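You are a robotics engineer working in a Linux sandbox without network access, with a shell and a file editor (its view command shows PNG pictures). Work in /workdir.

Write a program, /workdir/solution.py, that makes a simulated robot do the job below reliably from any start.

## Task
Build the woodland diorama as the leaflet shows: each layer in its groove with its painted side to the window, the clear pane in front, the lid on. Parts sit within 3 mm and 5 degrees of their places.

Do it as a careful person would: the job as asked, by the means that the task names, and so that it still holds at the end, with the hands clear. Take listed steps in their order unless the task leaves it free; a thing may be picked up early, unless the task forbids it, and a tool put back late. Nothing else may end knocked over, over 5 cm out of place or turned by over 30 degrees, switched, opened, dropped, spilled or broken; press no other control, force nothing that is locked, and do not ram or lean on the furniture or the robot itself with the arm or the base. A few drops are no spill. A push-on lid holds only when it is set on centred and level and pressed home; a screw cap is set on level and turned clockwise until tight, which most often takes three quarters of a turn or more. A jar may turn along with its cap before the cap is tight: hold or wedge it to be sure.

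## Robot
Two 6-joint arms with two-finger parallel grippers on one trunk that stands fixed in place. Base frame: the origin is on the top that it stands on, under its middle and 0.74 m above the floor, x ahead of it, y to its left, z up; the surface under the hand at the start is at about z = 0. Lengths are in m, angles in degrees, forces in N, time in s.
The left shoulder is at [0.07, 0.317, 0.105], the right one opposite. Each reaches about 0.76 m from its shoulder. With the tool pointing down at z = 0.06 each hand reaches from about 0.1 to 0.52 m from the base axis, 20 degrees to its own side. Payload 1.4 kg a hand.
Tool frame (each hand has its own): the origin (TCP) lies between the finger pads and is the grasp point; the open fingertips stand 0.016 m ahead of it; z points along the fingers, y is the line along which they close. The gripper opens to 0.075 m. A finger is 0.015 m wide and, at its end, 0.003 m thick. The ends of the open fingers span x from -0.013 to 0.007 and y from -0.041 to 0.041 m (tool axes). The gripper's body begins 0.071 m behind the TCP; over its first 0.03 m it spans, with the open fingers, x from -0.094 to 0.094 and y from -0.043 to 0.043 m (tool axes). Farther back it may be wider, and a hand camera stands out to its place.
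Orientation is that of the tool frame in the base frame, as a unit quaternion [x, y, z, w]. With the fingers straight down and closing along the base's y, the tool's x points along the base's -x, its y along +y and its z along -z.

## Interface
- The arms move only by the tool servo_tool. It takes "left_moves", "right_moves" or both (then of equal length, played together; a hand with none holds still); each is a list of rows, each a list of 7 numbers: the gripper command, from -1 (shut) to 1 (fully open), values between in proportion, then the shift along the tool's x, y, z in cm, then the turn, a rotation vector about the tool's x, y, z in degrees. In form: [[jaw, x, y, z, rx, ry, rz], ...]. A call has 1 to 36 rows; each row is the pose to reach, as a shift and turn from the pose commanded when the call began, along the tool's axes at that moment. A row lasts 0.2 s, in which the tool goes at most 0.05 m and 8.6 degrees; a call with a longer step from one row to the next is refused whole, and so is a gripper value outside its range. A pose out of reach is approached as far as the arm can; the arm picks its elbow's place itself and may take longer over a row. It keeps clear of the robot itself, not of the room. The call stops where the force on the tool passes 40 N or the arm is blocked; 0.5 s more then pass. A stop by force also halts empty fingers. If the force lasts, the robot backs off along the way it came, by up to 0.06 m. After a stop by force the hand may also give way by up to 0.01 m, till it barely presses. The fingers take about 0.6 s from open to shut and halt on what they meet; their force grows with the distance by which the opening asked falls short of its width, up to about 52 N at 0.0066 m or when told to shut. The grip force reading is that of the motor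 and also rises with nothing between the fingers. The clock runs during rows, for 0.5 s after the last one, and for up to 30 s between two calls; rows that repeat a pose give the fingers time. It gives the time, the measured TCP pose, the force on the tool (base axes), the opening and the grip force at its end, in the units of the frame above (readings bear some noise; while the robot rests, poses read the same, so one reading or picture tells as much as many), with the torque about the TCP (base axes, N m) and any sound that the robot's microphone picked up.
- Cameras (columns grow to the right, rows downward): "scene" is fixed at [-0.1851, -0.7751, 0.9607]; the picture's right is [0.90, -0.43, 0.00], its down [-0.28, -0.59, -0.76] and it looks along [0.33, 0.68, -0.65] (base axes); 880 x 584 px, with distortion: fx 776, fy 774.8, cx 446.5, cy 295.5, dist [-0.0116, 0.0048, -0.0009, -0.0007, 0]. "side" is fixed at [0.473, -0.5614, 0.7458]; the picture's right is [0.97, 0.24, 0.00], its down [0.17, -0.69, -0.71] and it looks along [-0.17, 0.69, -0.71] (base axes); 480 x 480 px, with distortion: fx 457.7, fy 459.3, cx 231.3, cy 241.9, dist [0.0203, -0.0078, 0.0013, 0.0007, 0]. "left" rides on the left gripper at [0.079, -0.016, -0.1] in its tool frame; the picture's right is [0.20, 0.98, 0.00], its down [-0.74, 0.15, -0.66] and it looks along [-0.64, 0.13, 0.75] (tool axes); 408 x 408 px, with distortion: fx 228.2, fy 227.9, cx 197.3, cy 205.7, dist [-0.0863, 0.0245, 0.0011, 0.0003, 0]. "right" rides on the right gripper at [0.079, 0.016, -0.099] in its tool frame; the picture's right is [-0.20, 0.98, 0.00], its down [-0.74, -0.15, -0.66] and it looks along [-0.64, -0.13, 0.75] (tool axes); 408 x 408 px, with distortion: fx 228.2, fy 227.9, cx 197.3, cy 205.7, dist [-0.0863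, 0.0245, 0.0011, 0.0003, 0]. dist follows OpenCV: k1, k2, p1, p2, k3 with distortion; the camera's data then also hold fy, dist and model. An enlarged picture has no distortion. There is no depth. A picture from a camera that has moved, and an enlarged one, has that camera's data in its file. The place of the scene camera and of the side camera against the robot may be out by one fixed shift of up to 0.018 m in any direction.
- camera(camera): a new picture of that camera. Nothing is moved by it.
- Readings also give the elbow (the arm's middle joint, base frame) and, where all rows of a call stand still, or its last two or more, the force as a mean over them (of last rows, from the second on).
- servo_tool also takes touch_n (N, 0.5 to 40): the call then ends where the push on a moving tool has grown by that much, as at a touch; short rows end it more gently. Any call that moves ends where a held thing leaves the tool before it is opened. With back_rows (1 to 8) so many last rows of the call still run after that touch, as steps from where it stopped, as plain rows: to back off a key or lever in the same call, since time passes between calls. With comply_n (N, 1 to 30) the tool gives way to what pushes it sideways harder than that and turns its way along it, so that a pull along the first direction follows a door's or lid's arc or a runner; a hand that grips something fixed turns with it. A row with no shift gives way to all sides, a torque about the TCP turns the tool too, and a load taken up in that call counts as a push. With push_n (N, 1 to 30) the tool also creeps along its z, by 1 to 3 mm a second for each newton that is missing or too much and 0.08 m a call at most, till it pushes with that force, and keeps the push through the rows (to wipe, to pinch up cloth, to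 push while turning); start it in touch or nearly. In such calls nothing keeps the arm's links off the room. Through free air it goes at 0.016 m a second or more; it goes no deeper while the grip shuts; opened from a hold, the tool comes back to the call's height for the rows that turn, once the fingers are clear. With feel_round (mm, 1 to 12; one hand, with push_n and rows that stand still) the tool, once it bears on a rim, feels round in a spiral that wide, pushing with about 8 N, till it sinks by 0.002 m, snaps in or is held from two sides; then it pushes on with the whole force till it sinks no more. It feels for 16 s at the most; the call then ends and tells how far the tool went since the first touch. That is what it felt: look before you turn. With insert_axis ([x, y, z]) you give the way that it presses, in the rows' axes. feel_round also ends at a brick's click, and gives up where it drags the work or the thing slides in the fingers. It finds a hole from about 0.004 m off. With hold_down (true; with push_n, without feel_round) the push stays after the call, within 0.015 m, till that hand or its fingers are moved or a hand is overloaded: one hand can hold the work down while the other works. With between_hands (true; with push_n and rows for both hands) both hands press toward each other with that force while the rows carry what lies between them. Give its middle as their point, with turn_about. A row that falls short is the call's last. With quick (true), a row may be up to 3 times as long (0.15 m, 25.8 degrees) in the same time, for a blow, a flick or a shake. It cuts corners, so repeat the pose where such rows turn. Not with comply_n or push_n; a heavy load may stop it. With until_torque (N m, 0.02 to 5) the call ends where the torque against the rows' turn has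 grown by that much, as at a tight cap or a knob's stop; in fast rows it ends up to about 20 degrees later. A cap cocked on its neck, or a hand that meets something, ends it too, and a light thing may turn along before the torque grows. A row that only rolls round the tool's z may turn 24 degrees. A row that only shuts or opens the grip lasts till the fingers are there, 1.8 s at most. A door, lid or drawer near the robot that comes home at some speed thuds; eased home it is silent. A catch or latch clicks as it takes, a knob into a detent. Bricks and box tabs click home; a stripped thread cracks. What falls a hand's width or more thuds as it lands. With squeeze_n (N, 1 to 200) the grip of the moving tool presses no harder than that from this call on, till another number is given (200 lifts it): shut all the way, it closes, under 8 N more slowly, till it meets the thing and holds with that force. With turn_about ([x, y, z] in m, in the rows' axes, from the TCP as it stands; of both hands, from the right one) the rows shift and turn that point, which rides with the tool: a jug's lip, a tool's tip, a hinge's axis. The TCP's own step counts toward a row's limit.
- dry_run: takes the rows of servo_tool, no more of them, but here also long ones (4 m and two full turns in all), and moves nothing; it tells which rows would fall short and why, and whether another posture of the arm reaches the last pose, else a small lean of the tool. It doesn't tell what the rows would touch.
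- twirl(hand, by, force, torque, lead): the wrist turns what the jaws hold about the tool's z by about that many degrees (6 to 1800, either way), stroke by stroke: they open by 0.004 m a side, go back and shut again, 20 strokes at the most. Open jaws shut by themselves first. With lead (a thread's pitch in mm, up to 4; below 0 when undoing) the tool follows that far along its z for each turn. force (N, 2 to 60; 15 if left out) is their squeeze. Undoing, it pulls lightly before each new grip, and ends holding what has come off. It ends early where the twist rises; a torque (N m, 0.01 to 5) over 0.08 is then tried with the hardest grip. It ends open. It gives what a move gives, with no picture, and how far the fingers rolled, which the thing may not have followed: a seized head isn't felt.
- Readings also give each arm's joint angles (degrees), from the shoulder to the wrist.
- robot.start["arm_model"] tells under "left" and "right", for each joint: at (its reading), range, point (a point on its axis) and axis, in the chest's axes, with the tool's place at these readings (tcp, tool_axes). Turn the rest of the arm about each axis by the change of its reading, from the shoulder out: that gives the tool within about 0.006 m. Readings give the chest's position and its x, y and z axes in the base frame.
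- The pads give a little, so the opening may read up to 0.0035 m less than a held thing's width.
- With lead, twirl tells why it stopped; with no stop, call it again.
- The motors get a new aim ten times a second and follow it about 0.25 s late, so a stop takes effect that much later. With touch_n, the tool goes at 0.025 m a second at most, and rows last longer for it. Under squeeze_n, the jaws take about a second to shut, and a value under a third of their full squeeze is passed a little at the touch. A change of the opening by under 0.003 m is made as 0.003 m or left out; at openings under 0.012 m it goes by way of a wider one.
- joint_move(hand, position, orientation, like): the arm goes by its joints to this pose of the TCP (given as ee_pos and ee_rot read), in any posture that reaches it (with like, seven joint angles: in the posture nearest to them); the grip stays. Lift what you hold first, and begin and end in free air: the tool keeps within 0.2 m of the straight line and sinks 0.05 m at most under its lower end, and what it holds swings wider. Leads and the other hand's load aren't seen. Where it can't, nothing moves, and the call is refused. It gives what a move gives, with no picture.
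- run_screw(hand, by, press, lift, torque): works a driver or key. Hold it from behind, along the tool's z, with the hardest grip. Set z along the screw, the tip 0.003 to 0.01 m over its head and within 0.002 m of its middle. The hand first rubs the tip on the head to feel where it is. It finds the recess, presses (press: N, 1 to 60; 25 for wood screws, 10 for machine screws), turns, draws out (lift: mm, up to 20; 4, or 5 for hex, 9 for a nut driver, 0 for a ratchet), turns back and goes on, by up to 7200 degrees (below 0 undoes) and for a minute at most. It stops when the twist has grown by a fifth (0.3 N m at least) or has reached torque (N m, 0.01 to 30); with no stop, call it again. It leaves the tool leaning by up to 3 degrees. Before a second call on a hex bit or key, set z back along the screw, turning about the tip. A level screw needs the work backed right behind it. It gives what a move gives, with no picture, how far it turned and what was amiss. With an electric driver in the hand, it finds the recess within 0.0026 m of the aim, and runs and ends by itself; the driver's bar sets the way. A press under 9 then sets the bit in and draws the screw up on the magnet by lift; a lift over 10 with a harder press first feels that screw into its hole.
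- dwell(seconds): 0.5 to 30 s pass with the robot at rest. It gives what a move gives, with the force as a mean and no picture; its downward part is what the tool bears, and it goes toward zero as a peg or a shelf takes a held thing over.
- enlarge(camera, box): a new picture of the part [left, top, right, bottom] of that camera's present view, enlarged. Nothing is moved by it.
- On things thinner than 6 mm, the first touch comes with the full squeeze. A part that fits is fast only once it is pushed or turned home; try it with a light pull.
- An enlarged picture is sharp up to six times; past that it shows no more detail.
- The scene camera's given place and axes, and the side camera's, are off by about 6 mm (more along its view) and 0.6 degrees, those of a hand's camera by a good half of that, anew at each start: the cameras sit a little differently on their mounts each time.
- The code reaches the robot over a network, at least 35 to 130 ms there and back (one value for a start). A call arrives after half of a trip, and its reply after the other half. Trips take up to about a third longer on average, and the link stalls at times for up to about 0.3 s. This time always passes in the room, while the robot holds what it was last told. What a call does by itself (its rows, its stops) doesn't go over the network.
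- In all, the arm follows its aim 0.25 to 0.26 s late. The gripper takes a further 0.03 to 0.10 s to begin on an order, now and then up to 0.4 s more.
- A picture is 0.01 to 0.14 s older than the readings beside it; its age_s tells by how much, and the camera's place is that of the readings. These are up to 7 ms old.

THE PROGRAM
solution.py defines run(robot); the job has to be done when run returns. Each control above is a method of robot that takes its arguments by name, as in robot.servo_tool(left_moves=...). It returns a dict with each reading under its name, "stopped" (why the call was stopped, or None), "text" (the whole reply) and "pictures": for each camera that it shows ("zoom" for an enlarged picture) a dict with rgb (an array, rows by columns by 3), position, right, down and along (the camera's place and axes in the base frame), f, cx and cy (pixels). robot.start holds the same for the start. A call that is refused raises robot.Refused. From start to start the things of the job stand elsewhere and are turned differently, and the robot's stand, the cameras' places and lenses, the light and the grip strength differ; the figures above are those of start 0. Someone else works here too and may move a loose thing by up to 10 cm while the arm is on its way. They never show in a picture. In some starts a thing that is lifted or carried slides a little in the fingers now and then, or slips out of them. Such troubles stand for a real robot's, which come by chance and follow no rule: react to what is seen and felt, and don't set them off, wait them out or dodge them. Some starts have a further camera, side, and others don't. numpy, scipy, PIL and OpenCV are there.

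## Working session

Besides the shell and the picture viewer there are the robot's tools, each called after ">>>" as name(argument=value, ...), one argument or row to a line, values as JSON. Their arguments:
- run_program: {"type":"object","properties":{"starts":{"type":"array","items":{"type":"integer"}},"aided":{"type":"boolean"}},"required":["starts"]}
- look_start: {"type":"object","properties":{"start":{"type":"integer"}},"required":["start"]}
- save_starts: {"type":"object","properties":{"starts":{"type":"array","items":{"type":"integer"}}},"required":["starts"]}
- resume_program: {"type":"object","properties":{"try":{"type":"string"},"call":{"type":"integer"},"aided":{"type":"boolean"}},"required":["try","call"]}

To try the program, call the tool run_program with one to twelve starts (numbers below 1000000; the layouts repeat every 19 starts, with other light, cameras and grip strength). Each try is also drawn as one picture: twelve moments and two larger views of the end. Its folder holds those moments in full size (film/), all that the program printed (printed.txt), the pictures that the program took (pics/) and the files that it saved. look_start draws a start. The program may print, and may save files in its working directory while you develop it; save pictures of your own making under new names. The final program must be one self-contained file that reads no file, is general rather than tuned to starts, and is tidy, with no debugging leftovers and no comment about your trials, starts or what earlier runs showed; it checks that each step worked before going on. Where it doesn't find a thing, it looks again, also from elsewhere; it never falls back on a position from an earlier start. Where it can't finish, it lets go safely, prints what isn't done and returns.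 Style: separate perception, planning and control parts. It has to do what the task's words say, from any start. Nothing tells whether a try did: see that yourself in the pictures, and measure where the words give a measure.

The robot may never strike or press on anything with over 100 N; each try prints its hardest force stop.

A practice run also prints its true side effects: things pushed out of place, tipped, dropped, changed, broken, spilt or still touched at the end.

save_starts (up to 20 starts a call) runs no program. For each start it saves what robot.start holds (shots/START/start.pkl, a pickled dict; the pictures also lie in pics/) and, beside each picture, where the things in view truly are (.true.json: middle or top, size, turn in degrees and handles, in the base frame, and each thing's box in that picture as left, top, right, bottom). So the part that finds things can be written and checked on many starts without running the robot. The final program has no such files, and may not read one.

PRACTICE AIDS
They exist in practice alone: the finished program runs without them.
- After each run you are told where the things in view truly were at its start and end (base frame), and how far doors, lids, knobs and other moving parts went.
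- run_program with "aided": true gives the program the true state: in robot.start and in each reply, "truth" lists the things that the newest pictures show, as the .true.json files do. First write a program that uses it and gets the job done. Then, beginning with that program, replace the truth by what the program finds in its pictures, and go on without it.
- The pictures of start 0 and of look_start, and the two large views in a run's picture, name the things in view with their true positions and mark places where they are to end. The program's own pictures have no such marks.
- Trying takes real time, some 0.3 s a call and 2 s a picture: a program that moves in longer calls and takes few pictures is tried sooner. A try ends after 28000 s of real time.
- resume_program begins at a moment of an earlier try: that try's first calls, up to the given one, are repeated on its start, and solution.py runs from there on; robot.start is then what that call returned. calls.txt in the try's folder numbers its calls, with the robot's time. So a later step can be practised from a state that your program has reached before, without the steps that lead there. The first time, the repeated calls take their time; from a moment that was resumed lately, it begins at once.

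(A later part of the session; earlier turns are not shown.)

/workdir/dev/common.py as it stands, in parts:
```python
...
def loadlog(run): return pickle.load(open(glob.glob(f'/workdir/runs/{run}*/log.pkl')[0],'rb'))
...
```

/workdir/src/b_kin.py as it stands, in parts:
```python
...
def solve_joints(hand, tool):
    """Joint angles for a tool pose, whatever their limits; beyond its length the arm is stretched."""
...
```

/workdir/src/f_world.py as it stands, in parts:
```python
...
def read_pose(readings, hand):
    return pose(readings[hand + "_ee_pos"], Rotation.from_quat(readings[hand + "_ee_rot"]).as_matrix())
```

```bash
cd /workdir && cat src/i_arms.py src/j_job.py dev/debug.py dev/common.py dev/t_plan.py
```

```text
# ======================================================================
# Control: moving the arms so that their true poses are the wanted ones
# ======================================================================

JOINT_FRICTION = np.array([0.1, 0.2, 0.2, 0.62, 0.55, 0.58])
BRISK, CAREFUL, GENTLE = (0.04, 7.0), (0.015, 4.0), (0.005, 1.5)


class Stopped(Trouble):
    """The robot ended a move early."""


class Arms:
    def __init__(self, robot, world):
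        self.robot, self.world, self.readings = robot, world, robot.start
        self.aim = {hand: read_pose(robot.start, hand) for hand in HANDS}
        self.jaw = dict.fromkeys(HANDS, 1.0)
        self.trim = {hand: np.zeros(6) for hand in HANDS}

    def send(self, hand, aims, **options):
        """Command a row for each of some poses."""
        for first in range(0, len(aims), 36):
            batch = np.array(aims[first:first + 36])
            twists = pose_to_twist(inverse(self.aim[hand]) @ batch)
            rows = np.c_[np.full(len(batch), self.jaw[hand]), 100 * twists[:, :3], np.degrees(twists[:, 3:])]
            self.readings = self.robot.servo_tool(**{hand + "_moves": rows.tolist()}, **options)
            self.world.note_readings(self.readings)
            self.aim[hand] = batch[-1]
            if self.readings["stopped"]:
                self.aim[hand], self.trim[hand] = read_pose(self.readings, hand), np.zeros(6)
                raise Stopped(f"the {hand} arm was stopped: {self.readings['stopped']}")

    def follow(self, hand, path, pace):
        """Go through true postures; pace is the longest shift and turn of a row."""
        path = np.array([self.world.motors[hand], *self.world.motors_for(hand, np.array(path))])
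        dense = np.concatenate([np.linspace(a, b, 30, endpoint=False) for a, b in zip(path, path[1:])] + [path[-1:]])
        tools = tool_pose(hand, dense)
        effort = np.r_[0, np.cumsum(np.max(np.transpose(gap(tools[:-1], tools[1:])) / pace, 1) + 1e-6)]
        ease = np.minimum.reduce([np.full(len(effort), 1.0), 0.35 + effort / 2, 0.25 + (effort[-1] - effort) / 2])
        clock = np.r_[0, np.cumsum(np.diff(effort) / ease[1:])]
        ticks = np.linspace(0, clock[-1], int(clock[-1]) + 2)
        motors = np.array([np.interp(ticks, clock, joint) for joint in dense.T]).T
        lead = JOINT_FRICTION * np.tanh(np.diff(motors, axis=0) / 0.04)
        aims = list(tool_pose(hand, (motors[1:] + lead + self.trim[hand]).clip(JOINT_LOW, JOINT_HIGH)))
        bridge = int(max(np.divide(gap(self.aim[hand], aims[0]), BRISK))) + 1
        self.send(hand, [blend(self.aim[hand], aims[0], k / bridge) for k in range(1, bridge)] + aims + aims[-1:] * 2)

    def travel(self, hand, joints):
        """Go to a posture by a path that keeps clear of everything."""
        space = Space(self.world, hand, self.world.opening[hand])
        self.follow(hand, space.path(self.world.joints(hand), joints)[1:], BRISK)

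    def glide(self, hand, tools, pace):
        """Take the tool through some poses in straight lines."""
        tools = [self.world.pose(hand), *tools]
        steps = [blend(a, b, share) for a, b in zip(tools, tools[1:]) for share in (0.25, 0.5, 0.75, 1)]
        self.follow(hand, solve_joints(hand, np.array(steps)), pace)

    def settle(self, hand, tool, points=((0, 0, 0),), tolerance=0.001):
        """Work against the joints' friction until some points, in the tool's frame, are in place."""
        for attempt in range(7):
            miss = np.linalg.norm(apply(tool, points) - apply(self.world.pose(hand), points), axis=1).max()
            if miss < tolerance or attempt == 6:
                return miss
            joints = solve_joints(hand, tool)
            if attempt:
                lag = self.world.motors_for(hand, joints) - self.world.motors[hand]
                self.trim[hand] = (self.trim[hand] + 0.6 * lag).clip(-1.5, 1.5)
            self.follow(hand, [joints], GENTLE)

    def open_to(self, hand, opening, **options):
        self.jaw[hand] = 2 * opening / FULL_OPENING - 1
        self.send(hand, [self.aim[hand]] * 2, **options)


# ======================================================================
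# Control: the job, step by step
# ======================================================================

class Job:
    def __init__(self, robot):
        self.world = World(robot.start)
        self.eyes, self.arms = Eyes(robot, self.world), Arms(robot, self.world)

    def outline(self, name, at=None):
        return apply(self.world.pose(name) if at is None else at, MODELS[name].bounds)

    def take_in(self, view):
        """Measure the things that are known, and search the view for the others."""
        for name in STANDING:
            if name in self.world.things:
                self.eyes.measure(view, name)
        for name in STANDING:
            if name not in self.world.things:
                self.eyes.search(view, name)

    def survey(self):
        """Find everything. Seeing it from several postures also tells how the arms are bent."""
        world, eyes, arms = self.world, self.eyes, self.arms
        for camera in eyes.fixed:
            self.take_in(world.cameras[camera])
        for hand in HANDS:
            above = solve_joints(hand, shift(z=0.025) @ world.pose(hand))
            arms.follow(hand, [above, raised(above[0])], BRISK)
        for camera in eyes.fixed:
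            self.take_in(eyes.whole(camera))
        for y, hand in product((0.2, 0.45, 0.0), HANDS):
            if not set(STANDING) <= set(world.things):
                patch = corners((0.2, 0.45), SIDE[hand] * y + np.array(both(0.1)), (0, 0.1))
                arms.travel(hand, viewpoint(world, hand, patch, lambda ways: 2 * ways[:, 2]))
                self.take_in(eyes.whole(hand))
        missing = {"case", *SLOTS} - set(world.things)
        if missing:
            raise Trouble("not found: " + ", ".join(missing))
        glimpses = []
        for hand in HANDS:
            for name in sorted(["case", *SLOTS], key=lambda name: -SIDE[hand] * world.pose(name)[1, 3])[:2]:
                wanted = unit(UP - 0.8 * world.pose(name)[:3, 1])
                points = np.concatenate([self.outline(part) for part in [name] + world.riders(name)])
                arms.travel(hand, viewpoint(world, hand, points, lambda ways: 3 * ways @ wanted))
                view = eyes.whole(hand)
                eyes.measure(view, name)
                self.take_in(view)
                glimpses.append((view, copy.deepcopy(world)))
        for camera, name in product(eyes.fixed, SLOTS):
            if eyes.marks_in_view(camera, name) > 4 * FEWEST_MARKS:
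                view = eyes.close_up(camera, [name] + world.riders(name))
                eyes.measure(view, name)
                glimpses.append((view, copy.deepcopy(world)))
        eyes.name_layers(glimpses)

    def holder(self, name):
        parent = self.world.things[name].parent
        return parent if parent in HANDS else None

    def post_watcher(self, hand, name, tool, postures=()):
        """Put the other hand out of the way, where its camera will see the part go into the case."""
        world = self.world
        entry = world.pose("case") @ SEATS[name] @ shift(z=handling_of(name).seating[-3][0])
        points = np.r_[self.outline(name, entry), self.outline("case")[1::2]]
        ends = [world.joints(hand), *postures, solve_joints(hand, entry @ tool)]
        passing = np.concatenate([np.linspace(a, b, 4) for a, b in zip(ends, ends[1:])])
        front = -entry[:3, 1]
        self.arms.travel(OTHER[hand], viewpoint(world, OTHER[hand], points,
                                                lambda ways: 3 * (ways @ front).clip(None, 0.65), passing))

    def close_on(self, hand, name):
        """Shut the fingers on a part, and make sure that it is between them."""
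        world = self.world
        before = world.relative(name, hand)
        self.arms.open_to(hand, 0.0)
        if not self.holds(hand, name):
            self.arms.open_to(hand, handling_of(name).wide)
            raise Trouble(f"the fingers missed the {name}")
        if name == "lid":
            knob = apply(before, (0, 0, KNOB_MIDDLE))
            world.put(name, hand, shift(y=-knob[1]) @ before, spread(2, 3))
        else:
            normal = before[:3, 1]
            flat = twist_to_pose(np.r_[0, 0, 0, np.cross(normal, (0, np.sign(normal[1]), 0))]) @ before
            world.put(name, hand, shift(y=-flat[1, 3]) @ flat, spread((3, 0.3, 3), (0.3, 2, 0.4)))

    def holds(self, hand, name):
        short = handling_of(name).width - self.arms.readings[hand + "_width"]
        return -0.003 < short < 0.0037

    def pick(self, name):
        world, arms, handling = self.world, self.arms, handling_of(name)
        hand, tool = choose_grip(world, name)
        stand = world.things[name].parent
        track = lifting_tracks(world, hand, name, tool[None])[1][0]
        self.post_watcher(hand, name, tool, solve_joints(hand, track[[0, -1]] @ tool))
        arms.open_to(hand, handling.wide)
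        arms.travel(hand, solve_joints(hand, track[len(handling.lifting) - 1] @ tool))
        if not all(self.eyes.look([stand, name], [hand, *self.eyes.fixed, OTHER[hand]])):
            raise Trouble(f"the {name} is not where it was")
        track = lifting_tracks(world, hand, name, tool[None], -1)[1][0]
        if track is None:
            raise Trouble(f"the {name} is out of reach")
        arms.glide(hand, track[len(handling.lifting) - 1::-1] @ tool, CAREFUL)
        arms.settle(hand, track[0] @ tool)
        self.close_on(hand, name)
        arms.glide(hand, track[1:] @ tool, CAREFUL)

    def watch(self, hand, name, wanted=2):
        """Measure the case and the held part, which may have slid in the fingers."""
        self.world.doubt(name, spread(2, 2) if name == "lid" else spread((3, 0.1, 3), (0.1, 3, 0.1)))
        self.world.doubt("case", spread((1, 1, 0), (0, 0, 0.5)))
        if not all(self.eyes.look(["case", name], [OTHER[hand], hand, *self.eyes.fixed], wanted)):
            raise Trouble(f"lost sight of the {name} or the case")

    def seating_track(self, hand, name):
        """The tool's poses from letting go up to the air above the case, for the grip as it now is."""
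        tool = self.world.relative(hand, name)
        track = seating_tracks(self.world, hand, name, tool[None], 0.5)[1][0]
        if track is None:
            raise Trouble(f"this grip does not take the {name} to its place")
        return track @ tool

    def seat(self, name):
        world, arms, hand, handling = self.world, self.arms, self.holder(name), handling_of(name)
        feet = corners(both(LAYER_HALF), both(LAYER_FACE), [0]) if name in LAYERS else MODELS[name].bounds[::2]
        arms.travel(hand, solve_joints(hand, self.seating_track(hand, name)[-1]))
        self.watch(hand, name)
        arms.glide(hand, self.seating_track(hand, name)[:-4:-1], GENTLE)
        self.watch(hand, name)
        track = self.seating_track(hand, name)
        arms.settle(hand, track[-3], apply(world.relative(name, hand), feet))
        arms.glide(hand, track[-4:-6:-1], GENTLE)
        self.watch(hand, name, 1)
        if name in LAYERS:
            track = self.seating_track(hand, name)
            arms.glide(hand, track[-6::-1], GENTLE)
        arms.open_to(hand, handling.narrow)
        world.put(name, "case", SEATS[name], spread((0.7, 0.5, 4), (0.5, 1, 0.3)))
        arms.glide(hand, [shift(z=0.04) @ world.pose(hand)], CAREFUL)
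        self.eyes.look(["case", name], [OTHER[hand], hand, *self.eyes.fixed])

    def build(self):
        self.survey()
        for name in SEATS:
            self.pick(name)
            self.seat(name)


def run(robot):
    Job(robot).build()


# ---- debug harness (development only)
import pickle, time, traceback
np.set_printoptions(precision=1, suppress=True, linewidth=200)
_LOG=[]; _T0=time.time(); _J={}
def _tw(m): return np.round(pose_to_twist(m)*[1000,1000,1000,57.3,57.3,57.3],1)+0.0
def _wrap(cls,name,after=None,before=None):
    f=getattr(cls,name,None)
    if f is None: return
    def g(self,*a,**k):
        if before: before(self,*a,**k)
        r=f(self,*a,**k)
        if after: after(self,r,*a,**k)
        return r
    setattr(cls,name,g)
_views={}
def _fit(w,f,view,name,with_riders=True,*a,**k):
    if id(view) not in _views: _views[id(view)]=(view,dict(camera=view.camera,cast=view.cast,jpg=cv2.imencode('.jpg',view.rgb,[1,95,cv2.IMWRITE_JPEG_SAMPLING_FACTOR,cv2.IMWRITE_JPEG_SAMPLING_FACTOR_444])[1],pose=view.pose,focal=view.focal,centre=view.centre,dist=view.dist))
    print(f'    fit#{len(_LOG)} {view.camera} {name} {f.score:.2f} n{f.count}',_tw(inverse(w.in_camera(view.camera,name)())@f.pose))
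    _LOG.append(dict(view=_views[id(view)][1],name=name,riders=with_riders,fit=tuple(f),world=_snap(w)))
def _snap(w): return dict(mean=w.mean.copy(),cov=w.cov.copy(),places=dict(w.places),things={k:tuple(v) for k,v in w.things.items()},motors=dict(w.motors),opening=dict(w.opening),mounts=w.mounts)
_wrap(World,'fit',_fit)
_wrap(Job,'__init__',lambda j,r,*a:_J.update(j=j))
for _n in ('survey','pick','seat','hand_over','recover','press_home','install','relocate','set_down','stand_up'):
    _wrap(Job,_n,before=lambda j,*a,_n=_n,**k:print(f'{_n} {[x for x in a if isinstance(x,str)]} t={j.arms.readings["time_s"]} real={time.time()-_T0:.0f} call={_J["n"]}'))
_wrap(Job,'watch',lambda j,r,hand,name,*a,**k:print('  off seat',_tw(inverse(SEATS[name])@j.world.relative(name,'case')),'in hand',_tw(twist_to_pose(j.world.value(name)))))
def _grip(j,r,hand,name):
    t=j.world.relative(hand,name); print('  grip',hand,'pinch',apply(t,[0,0,PINCH])*1000,'z',t[:3,2].round(2).tolist(),'w',j.arms.readings[hand+'_width'],j.arms.readings[hand+'_grasp_force'])
_wrap(Job,'close_on',_grip)
_wrap(Job,'seat',lambda j,r,name:print('  SEATED',name,_tw(inverse(SEATS[name])@j.world.relative(name,'case'))))
_wrap(Job,'survey',lambda j,r:[print('  ',n,t.parent,_tw(j.world.relative(n,t.parent))) for n,t in j.world.things.items()])
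_wrap(Arms,'settle',lambda s,r,*a,**k:print(f'  settled {r*1000:.1f} in',_J['n']-_J['s']),lambda *a,**k:_J.update(s=_J['n']))
class _Spy:
    def __init__(s,r): s._r=r; _J['n']=0; _J['calls']=[]
    def __getattr__(s,n):
        f=getattr(s._r,n)
        if n in('start','Refused'): return f
        def g(**k):
            z=f(**k); _J['n']+=1
            if n=='servo_tool':
                h='left' if 'left_moves' in k else 'right'; a=_J['j'].arms; row=np.array(k[h+'_moves'][-1]); aim=a.aim[h]@twist_to_pose(np.r_[row[1:4]/100,np.radians(row[4:])])
                print(f'      call{_J["n"]} {h} rows{len(k[h+"_moves"])} lag',solve_joints(h,aim)-solve_joints(h,read_pose(z,h)),'F',z[h+'_ft_force'],'w',z[h+'_width'],z['stopped'] or '')
                extra=[l for l in z['text'].split('\n') if not l.startswith(('left_','right_','chest','time_s','truth')) and l.strip()]
                if extra and extra!=_J.get('extra'): print('      TEXT',' / '.join(extra)[:400])
                _J['extra']=extra; _J['calls'].append((k,aim,{a:b for a,b in z.items() if a not in('pictures','text')}))
            return z
        return g
_run=run
def run(robot):
    try: _run(_Spy(robot))
    except Exception: print(traceback.format_exc()[-700:])
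    w=_J['j'].world
    for h in HANDS: print(h,*[f'{k} {np.round(w.value((h,k)),2).tolist()}' for k in ('offset','sag','slack')],_tw(twist_to_pose(w.value((h,'mount')))))
    pickle.dump(dict(log=_LOG,calls=_J['calls'],end=_snap(w),start={k:v for k,v in robot.start.items()}),open('log.pkl','wb'))
    print(f'END real={time.time()-_T0:.0f} cpu={time.process_time():.0f} calls={_J["n"]}'); print('.\n'*40)
import sys,glob,json,pickle,os
def load_src(g,upto=None):
    for f in sorted(glob.glob('/workdir/src/*.py')):
        exec(compile(open(f).read(),f,'exec'),g)
        if upto and os.path.basename(f).startswith(upto): break
load_src(globals())
np.set_printoptions(precision=4,suppress=True,linewidth=170)
def truth(s):
    T={}
    for f in glob.glob(f'/workdir/shots/{s%19}/pics/*.true.json'):
        for t in json.load(open(f))['things']: T[t['name']]=t
    return T
def tpose(t): return on_table(t['centre'][0],t['centre'][1],t['yaw'])
def start(s): return pickle.load(open(f'/workdir/shots/{s}/start.pkl','rb'))
def loadlog(run): return pickle.load(open(glob.glob(f'/workdir/runs/{run}*/log.pkl')[0],'rb'))
def sheet(ims,cols,out='/workdir/v/a.png',size=None,labels=None):
    ims=[np.ascontiguousarray(i) for i in ims]
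    if size: ims=[cv2.resize(i,(int(i.shape[1]*size/i.shape[0]),size),interpolation=cv2.INTER_AREA if i.shape[0]>size else cv2.INTER_CUBIC) for i in ims]
    h=max(i.shape[0] for i in ims); w=max(i.shape[1] for i in ims); rows=-(-len(ims)//cols)
    S=np.zeros((rows*h,cols*w,3),np.uint8)
    for k,i in enumerate(ims):
        i=i.copy(); cv2.putText(i,str(labels[k] if labels else k),(4,16),0,0.55,(255,0,255),2)
        S[k//cols*h:k//cols*h+i.shape[0],k%cols*w:k%cols*w+i.shape[1]]=i
    cv2.imwrite(out,S[:,:,::-1])
def overlay(view,items,k=2):
    im=cv2.resize((255*(view.rgb/255.)**.8).astype(np.uint8),None,fx=k,fy=k,interpolation=cv2.INTER_CUBIC)
    for px,al,w in items:
        for p,a,c in zip(px,al,w):
            p=(p+.5)*k-.5
            if np.abs(p).max()>1e4: continue
            cv2.line(im,tuple(((p-2*a)*16).astype(int).tolist()),tuple(((p+2*a)*16).astype(int).tolist()),(0,255,0) if c>.5 else (255,0,0),1,cv2.LINE_AA,4)
    return im
from common import *
import time
def true_world(s):
    w=World(start(s)); T=truth(s); z=np.zeros(6)
    for n,t in T.items():
        k={'diorama case':'case','layer rack':'rack','lid board':'board','diorama leaflet':'leaflet'}.get(n)
        if k: w.put(k,None,tpose(t),z)
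    if 'leaflet' not in w.things: w.put('leaflet',None,on_table(.62,.05,-90) if w.pose('case')[1,3]>0 else on_table(.55,-.2,-90),z)
    for n,t in T.items():
        k='lid' if n=='skylight lid' else next((l for l in LAYERS if l.split()[0]==n.split()[0]),None)
        if k:
            p='board' if k in('lid','teal layer','clear pane') else 'rack'; w.put(k,p,inverse(w.pose(p))@tpose(t)@shift(z=.008),z)
    return w
def desc(t):
    p=apply(t,[0,0,PINCH]); return f'f{int(t[1,1]<0)} t{np.degrees(np.arctan2(-t[2,0],-t[2,2])):.0f} ({p[0]*1000:.0f},{p[2]*1000:.0f})'
if __name__=='__main__':
  for s in map(int,sys.argv[1:]):
    w=true_world(s); o=f'{s:2d}'; t0=time.time()
    for n in SEATS:
        g=handling_of(n).grips
        L={h:lifting_tracks(w,h,n,g.tools)[0]+g.costs for h in HANDS}; S={h:seating_tracks(w,h,n,g.tools)[0] for h in HANDS}
        c=[np.array([L[h]+F[h] for h in HANDS]) for F in ([finishing_costs(S,k) for k in range(3)] if n!='lid' else [S])]
        h,i=np.unravel_index(c[-1].argmin(),c[-1].shape)
        o+=f' | {HANDS[h][0]} {desc(g.tools[i])} '+'/'.join(dict.fromkeys(f'{min(99,x.min()):.0f}' for x in c))
        w.put(n,'case',SEATS[n],np.zeros(6))
    print(o,f'{time.time()-t0:.0f}s',flush=True)
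```

View /workdir/start0/pics/000_scene.png

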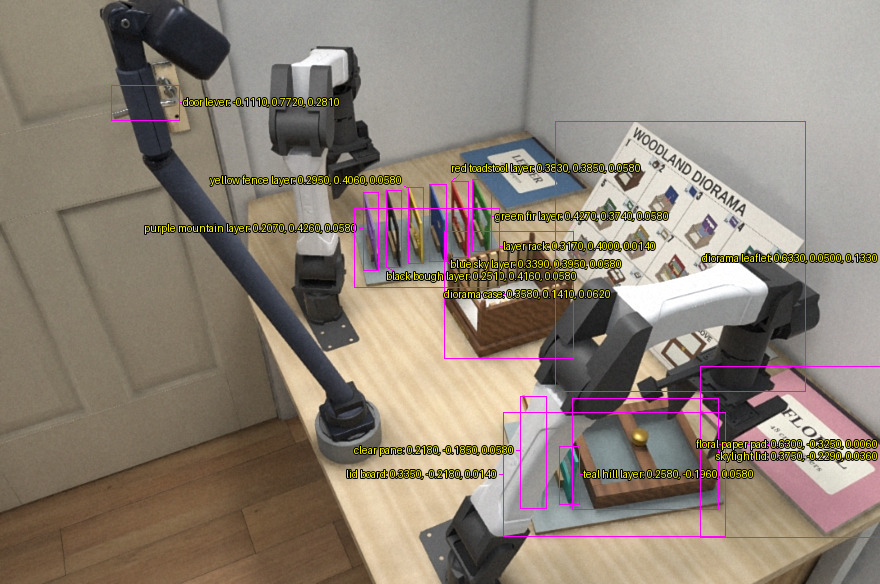

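```bash
cd /workdir && ls runs/008_start3 runs/008_start3/film; cat shots/4/pics/000_scene.true.json | python3 -c "
import json,sys
d=json.load(sys.stdin)
for k,v in d.items():
    if k=='things':
        for t in v: print(t)
    else: print(k,v)
"; grep -v '^\.$' runs/008_start3/printed.txt | cut -c1-170 | head -150
```

```text
runs/008_start3:
calls.txt
film
film.png
log.pkl
pics
printed.txt
solution.py

runs/008_start3/film:
00_0s.png
01_23s.png
02_39s.png
03_57s.png
04_73s.png
05_92s.png
06_106s.png
07_130s.png
08_146s.png
09_177s.png
10_200s.png
11_231s.png
time_s 0.0
{'name': 'diorama case', 'centre': [0.396, -0.097, 0.082], 'size': [0.16, 0.184, 0.123], 'yaw': 99.0, 'tilt': 94, 'foot_top_z': [-0.007, 0.171], 'box': [464, 254, 566, 369]}
{'name': 'blue sky layer', 'centre': [0.304, 0.103, 0.058], 'size': [0.13, 0.004, 0.1], 'yaw': -105.0, 'tilt': 0, 'foot_top_z': [0.008, 0.108], 'box': [472, 236, 495, 295]}
{'name': 'purple mountain layer', 'centre': [0.174, 0.138, 0.058], 'size': [0.13, 0.004, 0.1], 'yaw': -105.0, 'tilt': 0, 'foot_top_z': [0.008, 0.108], 'box': [420, 224, 445, 282]}
{'name': 'teal hill layer', 'centre': [0.226, -0.435, 0.058], 'size': [0.13, 0.004, 0.1], 'yaw': -87.0, 'tilt': 0, 'foot_top_z': [0.008, 0.108], 'box': [393, 411, 408, 462]}
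{'name': 'green fir layer', 'centre': [0.392, 0.081, 0.058], 'size': [0.13, 0.004, 0.1], 'yaw': -105.0, 'tilt': 0, 'foot_top_z': [0.008, 0.108], 'box': [515, 245, 530, 270]}
{'name': 'yellow fence layer', 'centre': [0.261, 0.115, 0.058], 'size': [0.13, 0.004, 0.1], 'yaw': -105.0, 'tilt': 0, 'foot_top_z': [0.008, 0.108], 'box': [454, 232, 478, 292]}
{'name': 'red toadstool layer', 'centre': [0.348, 0.092, 0.058], 'size': [0.13, 0.004, 0.1], 'yaw': -105.0, 'tilt': 0, 'foot_top_z': [0.008, 0.108], 'box': [488, 240, 512, 296]}
{'name': 'black bough layer', 'centre': [0.217, 0.126, 0.058], 'size': [0.13, 0.004, 0.1], 'yaw': -105.0, 'tilt': 0, 'foot_top_z': [0.008, 0.108], 'box': [437, 228, 461, 287]}
{'name': 'clear pane', 'centre': [0.184, -0.437, 0.058], 'size': [0.13, 0.004, 0.1], 'yaw': -87.0, 'tilt': 0, 'foot_top_z': [0.008, 0.108], 'box': [371, 443, 377, 460]}
{'name': 'skylight lid', 'centre': [0.348, -0.429, 0.036], 'size': [0.158, 0.182, 0.055], 'yaw': -87.0, 'tilt': 0, 'foot_top_z': [0.008, 0.063], 'box': [410, 399, 516, 481]}
{'name': 'lid board', 'centre': [0.306, -0.431, 0.014], 'size': [0.2, 0.28, 0.028], 'yaw': -87.0, 'tilt': 0, 'foot_top_z': [0.0, 0.028], 'box': [359, 402, 519, 493]}
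{'name': 'ledger paper pad', 'centre': [0.58, 0.31, 0.006], 'size': [0.254, 0.203, 0.011], 'yaw': -93.0, 'tilt': 0, 'foot_top_z': [0.0, 0.011], 'box': [553, 221, 639, 281]}
{'name': 'layer rack', 'centre': [0.283, 0.109, 0.014], 'size': [0.2, 0.28, 0.028], 'yaw': -105.0, 'tilt': 0, 'foot_top_z': [0.0, 0.028], 'box': [405, 250, 541, 313]}
{'name': 'floral paper pad', 'centre': [0.58, -0.575, 0.006], 'size': [0.254, 0.203, 0.011], 'yaw': -88.0, 'tilt': 0, 'foot_top_z': [0.0, 0.011], 'box': [519, 462, 648, 594]}
survey [] t=0.0 real=0 call=0
    fit#0 scene case 0.75 n386 [-2.5  4.   4.2  0.3  0.4 -1.6]
    fit#1 scene case 0.69 n377 [ 3.2 -3.8  3.7 -0.4 -0.4  8.2]
    fit#2 scene case 0.25 n620 [-27.7  -3.  -11.3   0.1   0.4  -6.9]
    fit#3 scene case 0.24 n632 [ 15.9  -5.2 -22.6  -0.1  -0.8  -6.3]
    fit#4 scene rack 0.48 n903 [ 8.1 -4.9 -2.5  0.   0.1  4.1]
    fit#5 scene rack 0.72 n546 [ 3.  -6.1 -4.3  0.1 -0.2  3.9]
    fit#6 scene rack 0.18 n698 [ 40.  -38.4  -0.1   0.   -0.1   0.1]
    fit#7 scene rack 0.54 n532 [-2.  -1.3 -3.2  0.1 -0.1  3.8]
    fit#8 scene board 0.26 n363 [-7.2  7.  -0.1  0.   0.  -5.4]
    fit#9 scene board 0.32 n326 [-29.5 -49.4   0.2  -0.1   0.  -20.1]
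    fit#10 scene board 0.31 n451 [41.6 43.2 -0.1  0.   0.   7.3]
    fit#11 scene board 0.35 n514 [ 3.8 17.4 -0.2  0.   0.  -3.3]
    fit#12 scene leaflet 0.64 n270 [ 8.7 -4.6 -1.6 -0.3  0.5  7.1]
    fit#13 scene leaflet 0.64 n270 [-62.3 -16.5  -1.5  -0.3   0.5  17.1]
    fit#14 scene leaflet 0.64 n270 [ 75.  -17.6  -0.1  -0.2   0.4  17.4]
    fit#15 scene leaflet 0.68 n240 [  6.2  77.    0.2  -0.1   0.5 -12.6]
    fit#16 side case 0.75 n358 [ 6.8  7.6 -3.7  0.  -0.1 -0.4]
    fit#17 side rack 0.75 n543 [-5.3  6.9 -7.4  0.   0.  -0.3]
    fit#18 side leaflet 0.71 n226 [-1.9  0.7 -1.5 -0.1  0.3  0.1]
    fit#19 side board 0.42 n466 [ 1.4 32.3  0.   0.   0.  -0.1]
    fit#20 side board 0.36 n381 [-16.8  11.1   0.1   0.    0.   -1.4]
    fit#21 side board 0.37 n309 [-8.3 18.4 -0.3  0.   0.  -1.4]
    fit#22 side board 0.71 n333 [-4.5  3.2  0.3  0.   0.   0.5]
      call1 left rows15 lag [ 0.1 -0.2  0.1 -0.4  0.4 -0.4] F [0.4, 0.0, 0.9] w 0.075 
      TEXT left joints allow a turn about the tool's z of: [120.0, -120.0]
      call2 right rows10 lag [-0.1 -0.3  0.2 -0.7 -0.1 -0.6] F [0.3, 0.5, 0.6] w 0.075 
      TEXT right joints allow a turn about the tool's z of: [120.0, -120.0]
    fit#23 scene case 0.75 n403 [ 0.1 -0.3  0.3  0.   0.   0. ]
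    fit#24 scene rack 0.71 n550 [-0.9  0.9 -1.1  0.1 -0.1 -0.1]
    fit#25 scene board 0.39 n26 [ 3.1 -1.9  1.7 -0.1 -0.1  0. ]
    fit#26 scene leaflet 0.64 n270 [-0.4  0.2 -0.1 -0.1  0.1  0.1]
    fit#27 side case 0.75 n361 [ 0.1 -0.3  0.2  0.   0.   0. ]
    fit#28 side rack 0.75 n544 [-0.6  0.8 -0.9  0.   0.   0. ]
    fit#29 side board 0.69 n425 [ 0.1 -0.3  0.5  0.   0.   0.1]
    fit#30 side leaflet 0.69 n186 [-0.7  0.3 -0.3  0.   0.1  0.1]
      call5 left rows18 lag [ 0.2  0.2 -0.1 -0.2 -0.8  0.1] F [0.7, -0.4, 0.0] w 0.075 
      TEXT left joints allow a turn about the tool's z of: [220.0, -50.0]
    fit#31 left rack 0.73 n571 [-34.3   6.    9.2   2.    4.   -1. ]
    fit#32 left case 0.79 n56 [ 0.5 -4.4  2.9 -0.2 -0.4 -0.3]
    fit#33 left rack 0.72 n574 [-0.2  0.2 -0.1  0.   0.1  0.1]
    fit#34 left board 0.00 n0 [0. 0. 0. 0. 0. 0.]
    fit#35 left leaflet 0.61 n22 [ 0.8 -0.6 -0.4  0.   0.  -0.1]
      call7 left rows16 lag [-0.4 -0.2  0.   0.4  0.9 -0.7] F [-0.1, -0.5, -1.1] w 0.075 
      TEXT left joints allow a turn about the tool's z of: [230.0, -30.0]
    fit#36 left case 0.77 n573 [ 1.4 -7.7  1.1 -0.4 -1.  -0.2]
    fit#37 left case 0.77 n572 [ 0.1  0.   0.   0.  -0.1  0. ]
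    fit#38 left rack 0.69 n285 [ 0.5  0.2 -0.9 -0.1 -0.1 -0.1]
    fit#39 left board 0.78 n88 [-0.6 -0.5 -1.  -0.1  0.1  0.1]
    fit#40 left leaflet 0.60 n112 [ 4.4 -5.1 -1.2 -0.1 -0.3 -0.5]
      call9 right rows10 lag [-0.2  0.   0.   0.5 -0.3  0.2] F [0.8, 0.3, 1.3] w 0.075 
      TEXT right joints allow a turn about the tool's z of: [90.0, -190.0]
    fit#41 right board 0.72 n469 [ 4.8 27.2 15.2  3.3  0.  -1.2]
    fit#42 right case 0.80 n119 [-0.1  1.   1.7 -0.1  0.3 -0.1]
    fit#43 right rack 0.00 n0 [0. 0. 0. 0. 0. 0.]
    fit#44 right board 0.72 n473 [ 0.   0.  -0.1  0.   0.   0. ]
    fit#45 right leaflet 0.50 n91 [-1.  -1.7 -1.5 -0.2  0.   0. ]
      call11 right rows10 lag [ 0.2 -0.   0.4 -0.9  0.5 -0.4] F [-0.1, -0.6, -0.2] w 0.075 
      TEXT right joints allow a turn about the tool's z of: [80.0, -160.0]
    fit#46 right case 0.76 n523 [-6.5 -3.1  3.2 -0.1  0.5  0.3]
    fit#47 right case 0.75 n521 [0. 0. 0. 0. 0. 0.]
    fit#48 right rack 0.71 n387 [ 0.6  0.5 -1.6  0.1 -0.3 -0.1]
    fit#49 right board 0.79 n55 [-0.1 -0.3 -0.6 -0.1  0.1  0. ]
    fit#50 right leaflet 0.64 n50 [ 0.  -1.2 -2.4 -0.3 -0.1  0. ]
    fit#51 scene rack 0.77 n345 [ 0.2  0.5  0.3 -0.2  0.1 -0.1]
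    fit#52 side rack 0.77 n365 [-0.2  1.5 -1.3 -0.2  0.   0. ]
    fit#53 side board 0.64 n333 [ 0.6 -1.  -0.1 -0.1  0.1  0. ]
   case None [264.4 121.1   0.3   0.    0.  -61. ]
   rack None [325.4 370.5  -0.4   0.    0.  -85.5]
   leaflet None [621.1 163.3   0.2   0.    0.  -92.4]
   board None [ 331.6 -210.1   -0.1    0.     0.   -78.9]
   lid board [ 0. 42.  8.  0.  0.  0.]
   purple layer rack [   0.  -112.5    8.     0.     0.     0. ]
   black layer rack [  0.  -67.5   8.    0.    0.    0. ]
   yellow layer rack [  0.  -22.5   8.    0.    0.    0. ]
   blue layer rack [ 0.  22.5  8.   0.   0.   0. ]
   red layer rack [ 0.  67.5  8.   0.   0.   0. ]
   green layer rack [  0.  112.5   8.    0.    0.    0. ]
   clear pane board [   0. -122.    8.    0.    0.    0.]
   teal layer board [  0. -80.   8.   0.   0.   0.]
pick ['blue layer'] t=29.6 real=35 call=15
      call16 right rows9 lag [ 0.2 -0.1 -0.1 -0.3 -0.6 -0.5] F [-0.4, -1.1, -1.2] w 0.075 
      TEXT right joints allow a turn about the tool's z of: [100.0, -140.0]
      call17 left rows2 lag [-0.5 -0.2  0.1  0.3  0.9 -0.5] F [0.7, 0.2, -1.1] w 0.036 
      TEXT left joints allow a turn about the tool's z of: [230.0, -30.0]
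      call18 left rows25 lag [ 0.3  0.1 -0.2  0.4 -0.5  0.6] F [-1.3, -1.2, -0.2] w 0.036 
      TEXT left joints allow a turn about the tool's z of: [10.0, -230.0]
    fit#54 left rack 0.76 n517 [-11.7   1.8  -4.1  -0.3   0.4   0.1]
    fit#55 left blue layer 0.84 n67 [-0.2 -0.1 -0.1  0.1  0.   0. ]
      call20 left rows9 lag [ 0.1  0.2 -0.1  0.   0.3 -0.3] F [-1.2, -0.3, -1.6] w 0.036 
      call21 left rows4 lag [-0.1  0.  -0.1  0.3 -0.3  0.5] F [-1.2, -0.5, -1.9] w 0.036 
      call22 left rows4 lag [ 0.   0.1 -0.1 -0.5  0.4 -0.3] F [-1.2, -1.0, -0.9] w 0.036 
      call23 left rows4 lag [ 0.2  0.1 -0.1  0.3 -0.7  0.8] F [0.1, 0.2, 0.7] w 0.036 
      call24 left rows4 lag [ 0.1  0.1 -0.1 -0.4 -0.5  0.7] F [-1.4, -0.2, -0.6] w 0.036 
      call25 left rows4 lag [-0.1 -0.   0.2  0.2  0.2 -0.3] F [1.2, 0.5, 0.8] w 0.036 
      call26 left rows4 lag [ 0.1  0.2 -0.  -0.4 -0.6  0. ] F [-0.8, -1.1, 0.4] w 0.036 
  settled 2.0 in 6
      call27 left rows2 lag [ 0.2  0.1  0.1 -1.  -0.6  0. ] F [0.1, 0.1, 2.8] w 0.0031 
  grip left pinch [ 0.2 -0.  88. ] z [0.26, 0.0, -0.97] w 0.0031 55.0
      call28 left rows13 lag [-0.1 -0.1 -0.2  0.2 -0.3  0.1] F [1.7, 0.9, 0.7] w 0.0031 
      TEXT left joints allow a turn about the tool's z of: [10.0, -240.0]
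seat ['blue layer'] t=60.9 real=57 call=28
      call29 left rows32 lag [-0.1 -0.1  0.1  0.2  0.4  0.3] F [-1.3, 0.6, -2.4] w 0.0031 
      TEXT left joints allow a turn about the tool's z of: [90.0, -160.0]
    fit#56 right case 0.76 n445 [ 0.8  0.8  1.9  0.3  0.2 -0.6]
    fit#57 right blue layer 0.80 n133 [ 1.2  1.4 -1.4  0.1  0.8 -0.1]
    fit#58 left case 0.75 n459 [ 2.8  2.   1.9  0.2 -0.8  0.2]
    fit#59 left blue layer 0.83 n62 [-1.5  1.  -0.4 -0.1 -0.5 -0.2]
  off seat [  0.5   1.2 113.9   7.6   0.7  -0.5] in hand [ 0.9  0.2  1.6 -0.2 -0.3 -0.1]
      call32 left rows11 lag [ 0.   0.2  0.  -0.4 -0.4  0.3] F [-1.4, -0.6, 1.2] w 0.0031 
      TEXT left joints allow a turn about the tool's z of: [80.0, -160.0]
    fit#60 right case 0.76 n426 [-0.1 -0.1  0.1  0.1  0.  -0.1]
    fit#61 right blue layer 0.83 n135 [-0.5  1.   0.5  0.1  0.4  0.1]
    fit#62 left case 0.76 n447 [ 1.2 -0.4  0.2 -0.2 -0.2  0.3]
    fit#63 left blue layer 0.82 n66 [-0.5 -0.1 -0.1 -0.1 -0.2  0. ]
  off seat [ 1.4  1.7 89.1  4.1 -0.1 -0.4] in hand [ 0.7  0.2  1.7 -0.2 -0.1  0. ]
      call35 left rows4 lag [-0.  -0.3  0.1  0.4 -0.  -0.8] F [1.5, -1.5, -0.3] w 0.0031 
      TEXT left joints allow a turn about the tool's z of: [90.0, -160.0]
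      call36 left rows3 lag [ 0.2 -0.4 -0.   0.3 -0.4 -0.2] F [-0.4, 0.3, -1.9] w 0.0031 
      call37 left rows3 lag [ 0.  -0.1  0.  -0.3  0.2  0.3] F [-1.7, 0.1, -1.4] w 0.0031 
      call38 left rows4 lag [-0.   0.1  0.   0.4 -0.5 -0.4] F [0.1, 0.7, -1.0] w 0.0031 
      call39 left rows3 lag [ 0.1  0.  -0.3 -0.3  0.3  0.5] F [-0.6, 0.4, -2.0] w 0.0031 
      call40 left rows3 lag [-0.   0.  -0.   0.2 -0.4 -0.5] F [-1.6, 0.9, -2.6] w 0.0031 
  settled 1.8 in 6
      call41 left rows9 lag [ 0.1 -0.1  0.2 -0.6 -0.7  0.4] F [-0.6, 1.0, -0.6] w 0.0031 
      TEXT left joints allow a turn about the tool's z of: [80.0, -160.0]
    fit#64 right case 0.77 n377 [ 0.1  0.2  0.   0.1  0.  -0.1]
    fit#65 right blue layer 0.83 n117 [-0.1  0.1 -0.2  0.   0.1  0.1]
  off seat [-0.2  0.3 68.8  1.5  0.3  0.1] in hand [ 0.7  0.2  1.4 -0.2  0.   0. ]
      call43 left rows16 lag [ 0.1 -0.1  0.5 -0.9 -0.3  0.2] F [-1.2, 0.2, 0.6] w 0.0031 
      call44 left rows2 lag [ 0.1 -0.1  0.4 -0.5 -0.3  0.3] F [-0.6, 0.1, 0.2] w 0.0131 
      call45 left rows7 lag [-0.1  0.   0.1  0.3 -0.1 -0.1] F [-1.6, 0.2, -1.6] w 0.0131 
    fit#66 right case 0.74 n461 [0.1 0.  0.2 0.2 0.  0. ]
    fit#67 right blue layer 0.82 n78 [-0.1 -0.1  1.3  0.   0.4  0.1]
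  SEATED blue layer [-0.1 -0.1  1.3  0.   0.4  0.1]
pick ['purple layer'] t=88.9 real=88 call=46
      call47 right rows3 lag [ 0.2 -0.5  0.6 -1.   0.4  0.9] F [1.0, 0.2, 0.1] w 0.075 
      TEXT right joints allow a turn about the tool's z of: [100.0, -140.0]
      call48 left rows2 lag [-0.1 -0.   0.1  0.3 -0.1 -0.1] F [-1.6, 0.3, -1.2] w 0.036 
      TEXT left joints allow a turn about the tool's z of: [80.0, -160.0]
      call49 left rows10 lag [-0.3 -0.5  0.3  0.6 -0.5  0.2] F [1.0, -1.4, 0.8] w 0.036 
      TEXT left joints allow a turn about the tool's z of: [10.0, -210.0]
    fit#68 left rack 0.59 n182 [-4.8 -0.2 -0.4 -0.3  0.2  0.7]
    fit#69 left purple layer 0.84 n50 [ 3.1  0.   0.1 -0.2  0.   0.2]
      call51 left rows10 lag [ 0.2 -0.1  0.1 -0.4  0.4 -0.3] F [0.3, 0.0, -1.1] w 0.036 
      TEXT left joints allow a turn about the tool's z of: [20.0, -240.0]
      call52 left rows3 lag [-0.  -0.3  0.2  0.3  0.5  0.6] F [-0.5, -0.3, 0.2] w 0.036 
      TEXT left joints allow a turn about the tool's z of: [10.0, -240.0]
      call53 left rows4 lag [ 0.1 -0.3  0.3 -0.5  0.5  0.1] F [0.3, 0.5, 1.5] w 0.036 
      call54 left rows4 lag [ 0.2 -0.1  0.2  0.5  0.3 -0.1] F [1.1, 0.8, 0.5] w 0.036 
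```

```bash
cd /workdir/dev && export OMP_NUM_THREADS=1 OPENBLAS_NUM_THREADS=1; cat > t_jam.py <<'E'
from common import *
L=loadlog('008')
for i,(k,aim,r) in enumerate(L['calls']):
    h='left' if 'left_moves' in k else 'right'
    if len(k[h+'_moves'])>5 and r[h+'_width']<.005:
        print(i,h,len(k[h+'_moves']),((read_pose(r,h)[:3,3]-aim[:3,3])*1000).round(1),(solve_joints(h,aim)-solve_joints(h,read_pose(r,h))).round(1),r[h+'_ft_force'],r[h+'_moment'],round(aim[2,3],3))
print(L['calls'][-1][2])
E
python3 t_jam.py; tail -5 ../runs/008_start3/calls.txt | cut -c1-300
```

```text
17 left 13 [-0.   1.4 -1.2] [-0.1 -0.1 -0.2  0.2 -0.3  0.1] [1.7, 0.9, 0.7] [0.05, -0.01, 0.0] 0.227
18 left 32 [ 0.6 -1.3 -0.2] [-0.1 -0.1  0.1  0.2  0.4  0.3] [-1.3, 0.6, -2.4] [-0.03, -0.03, 0.0] 0.232
19 left 11 [-1.6  1.9  1.1] [ 0.   0.2  0.  -0.4 -0.4  0.3] [-1.4, -0.6, 1.2] [0.04, 0.0, 0.06] 0.206
26 left 9 [-1.3  2.  -0.1] [ 0.1 -0.1  0.2 -0.6 -0.7  0.4] [-0.6, 1.0, -0.6] [0.04, 0.01, 0.01] 0.187
27 left 16 [-1.7  1.1  1. ] [ 0.1 -0.1  0.5 -0.9 -0.3  0.2] [-1.2, 0.2, 0.6] [0.01, 0.01, 0.0] 0.131
38 left 8 [ 1.   1.2 -0.4] [ 0.3 -0.2  0.   0.3 -0.6  0.6] [-0.2, 0.0, -2.3] [0.03, 0.01, 0.02] 0.156
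39 left 17 [1.2 0.2 0.2] [ 0.1  0.4 -0.5  0.7 -0.7  0.7] [-1.8, 0.2, -2.6] [-0.08, -0.05, 0.01] 0.237
40 left 11 [ 0.   0.6 -1.8] [-0.1 -0.5  0.4 -0.5 -0.   0. ] [2.7, -1.2, 0.5] [-0.02, 0.01, -0.02] 0.21
43 left 8 [-1.3  0.4 -2.4] [ 0.  -0.4  0.  -0.5  0.2 -0.1] [1.1, -1.3, 0.9] [0.0, 0.04, -0.02] 0.191
44 left 17 [-1.1  1.2  0. ] [-0.2 -0.1  0.3 -0.7  0.3  0. ] [-0.1, -0.5, 0.7] [-0.02, 0.03, 0.01] 0.126
58 left 13 [ 0.2 -1.1 -2.2] [ 0.  -0.3 -0.1  0.3  0.1 -0.1] [1.3, -0.1, -1.8] [0.0, -0.01, 0.02] 0.244
59 left 19 [-0.6 -0.5  1.7] [-0.1  0.   0.3 -0.3  0.5 -0.6] [0.6, 0.6, 1.1] [0.01, -0.02, -0.02] 0.236
60 left 11 [-1.1 -0.5 -0.7] [-0.  -0.2  0.1 -0.5  0.3 -0.2] [0.3, 1.2, 0.5] [0.01, 0.01, -0.01] 0.214
62 left 8 [-0.9 -0.2 -0.6] [ 0.  -0.1  0.1 -0.4  0.   0.1] [1.0, 0.9, 0.5] [0.04, 0.05, 0.0] 0.195
63 left 18 [-1.1  0.1 -1.1] [-0.1  0.2 -0.2 -0.3 -0.  -0. ] [-1.1, 0.9, 0.9] [0.12, 0.12, 0.01] 0.126
71 left 13 [ 1.2  0.9 -0.7] [ 0.2 -0.5  0.5 -0.1 -0.6  0.5] [0.5, 0.1, 0.8] [0.04, 0.01, 0.04] 0.23
72 left 17 [ 1.3 -0.2  0.9] [ 0.1  0.1  0.1  0.3 -0.5  0.7] [-0.8, 0.9, -2.2] [-0.04, -0.03, 0.03] 0.238
73 left 11 [-0.7  1.4 -0.4] [-0.  -0.2  0.3 -0.6 -0.3  0.4] [1.0, -0.2, 0.3] [0.01, -0.01, 0.04] 0.214
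75 left 8 [-1.4  0.9 -0.4] [ 0.1 -0.   0.  -0.4 -0.1  0.1] [1.5, -0.5, 1.5] [0.03, 0.01, -0.04] 0.196
76 left 18 [-1.9  0.6  1.3] [ 0.3  0.2  0.2 -0.6 -0.2  0. ] [0.9, 0.8, 1.7] [0.03, 0.03, -0.02] 0.127
90 left 14 [-13.9  -0.7 -11.6] [-0.3 -0.3 -0.5 -3.2 -1.5  1.7] [0.4, -0.7, -7.4] [-0.11, 0.29, 0.01] 0.223
91 left 16 [ 10.6 -10.9  13.5] [ 0.2  0.7  1.1  3.5  0.2 -1.3] [-0.7, 2.0, 19.9] [0.31, 0.16, -0.06] 0.234
{'stopped': None, 'time_s': 230.2, 'left_ee_pos': [0.2856, 0.0742, 0.2476], 'left_ee_rot': [0.51, 0.823, -0.11, 0.223], 'left_ft_force': [-0.7, 2.0, 19.9], 'left_mean force': [-0.99, 0.96, 20.76], 'left_moment': [0.31, 0.16, -0.06], 'left_width': 0.0031, 'left_grasp_force': 55.3, 'left_joint angles': [43.9, -1.0, 0.0, 78.7, 74.1, 83.3, -17.9], 'left_elbow': [0.071, 0.2889, 0.369], 'right_ee_pos': [0.1457, 0.0219, 0.2825], 'right_ee_rot': [-0.266, 0.817, 0.361, 0.362], 'right_ft_force': [0.2, 1.2, 0.7], 'right_mean force': [0.01, 0.08, 0.1], 'right_moment': [-0.02, 0.03, 0.02], 'right_width': 0.075, 'right_grasp_force': 0.0, 'right_joint angles': [77.2, -26.0, 0.0, 108.9, 36.4, 102.5, 33.8], 'right_elbow': [0.0389, -0.3927, 0.342], "left joints allow a turn about the tool's z of": [100.0, -140.0], 'chest position': [-0.0001, 0.0002, 0.1052], 'chest axes': [[1.0, 0.0, 0.0002], [0.0, 1.0, 0.0001], [-0.0002, -0.0001, 1.0]]}
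130 230.2 s servo_tool
131 230.2 s enlarge
132 230.6 s enlarge
133 230.8 s enlarge
134 230.9 s enlarge
```

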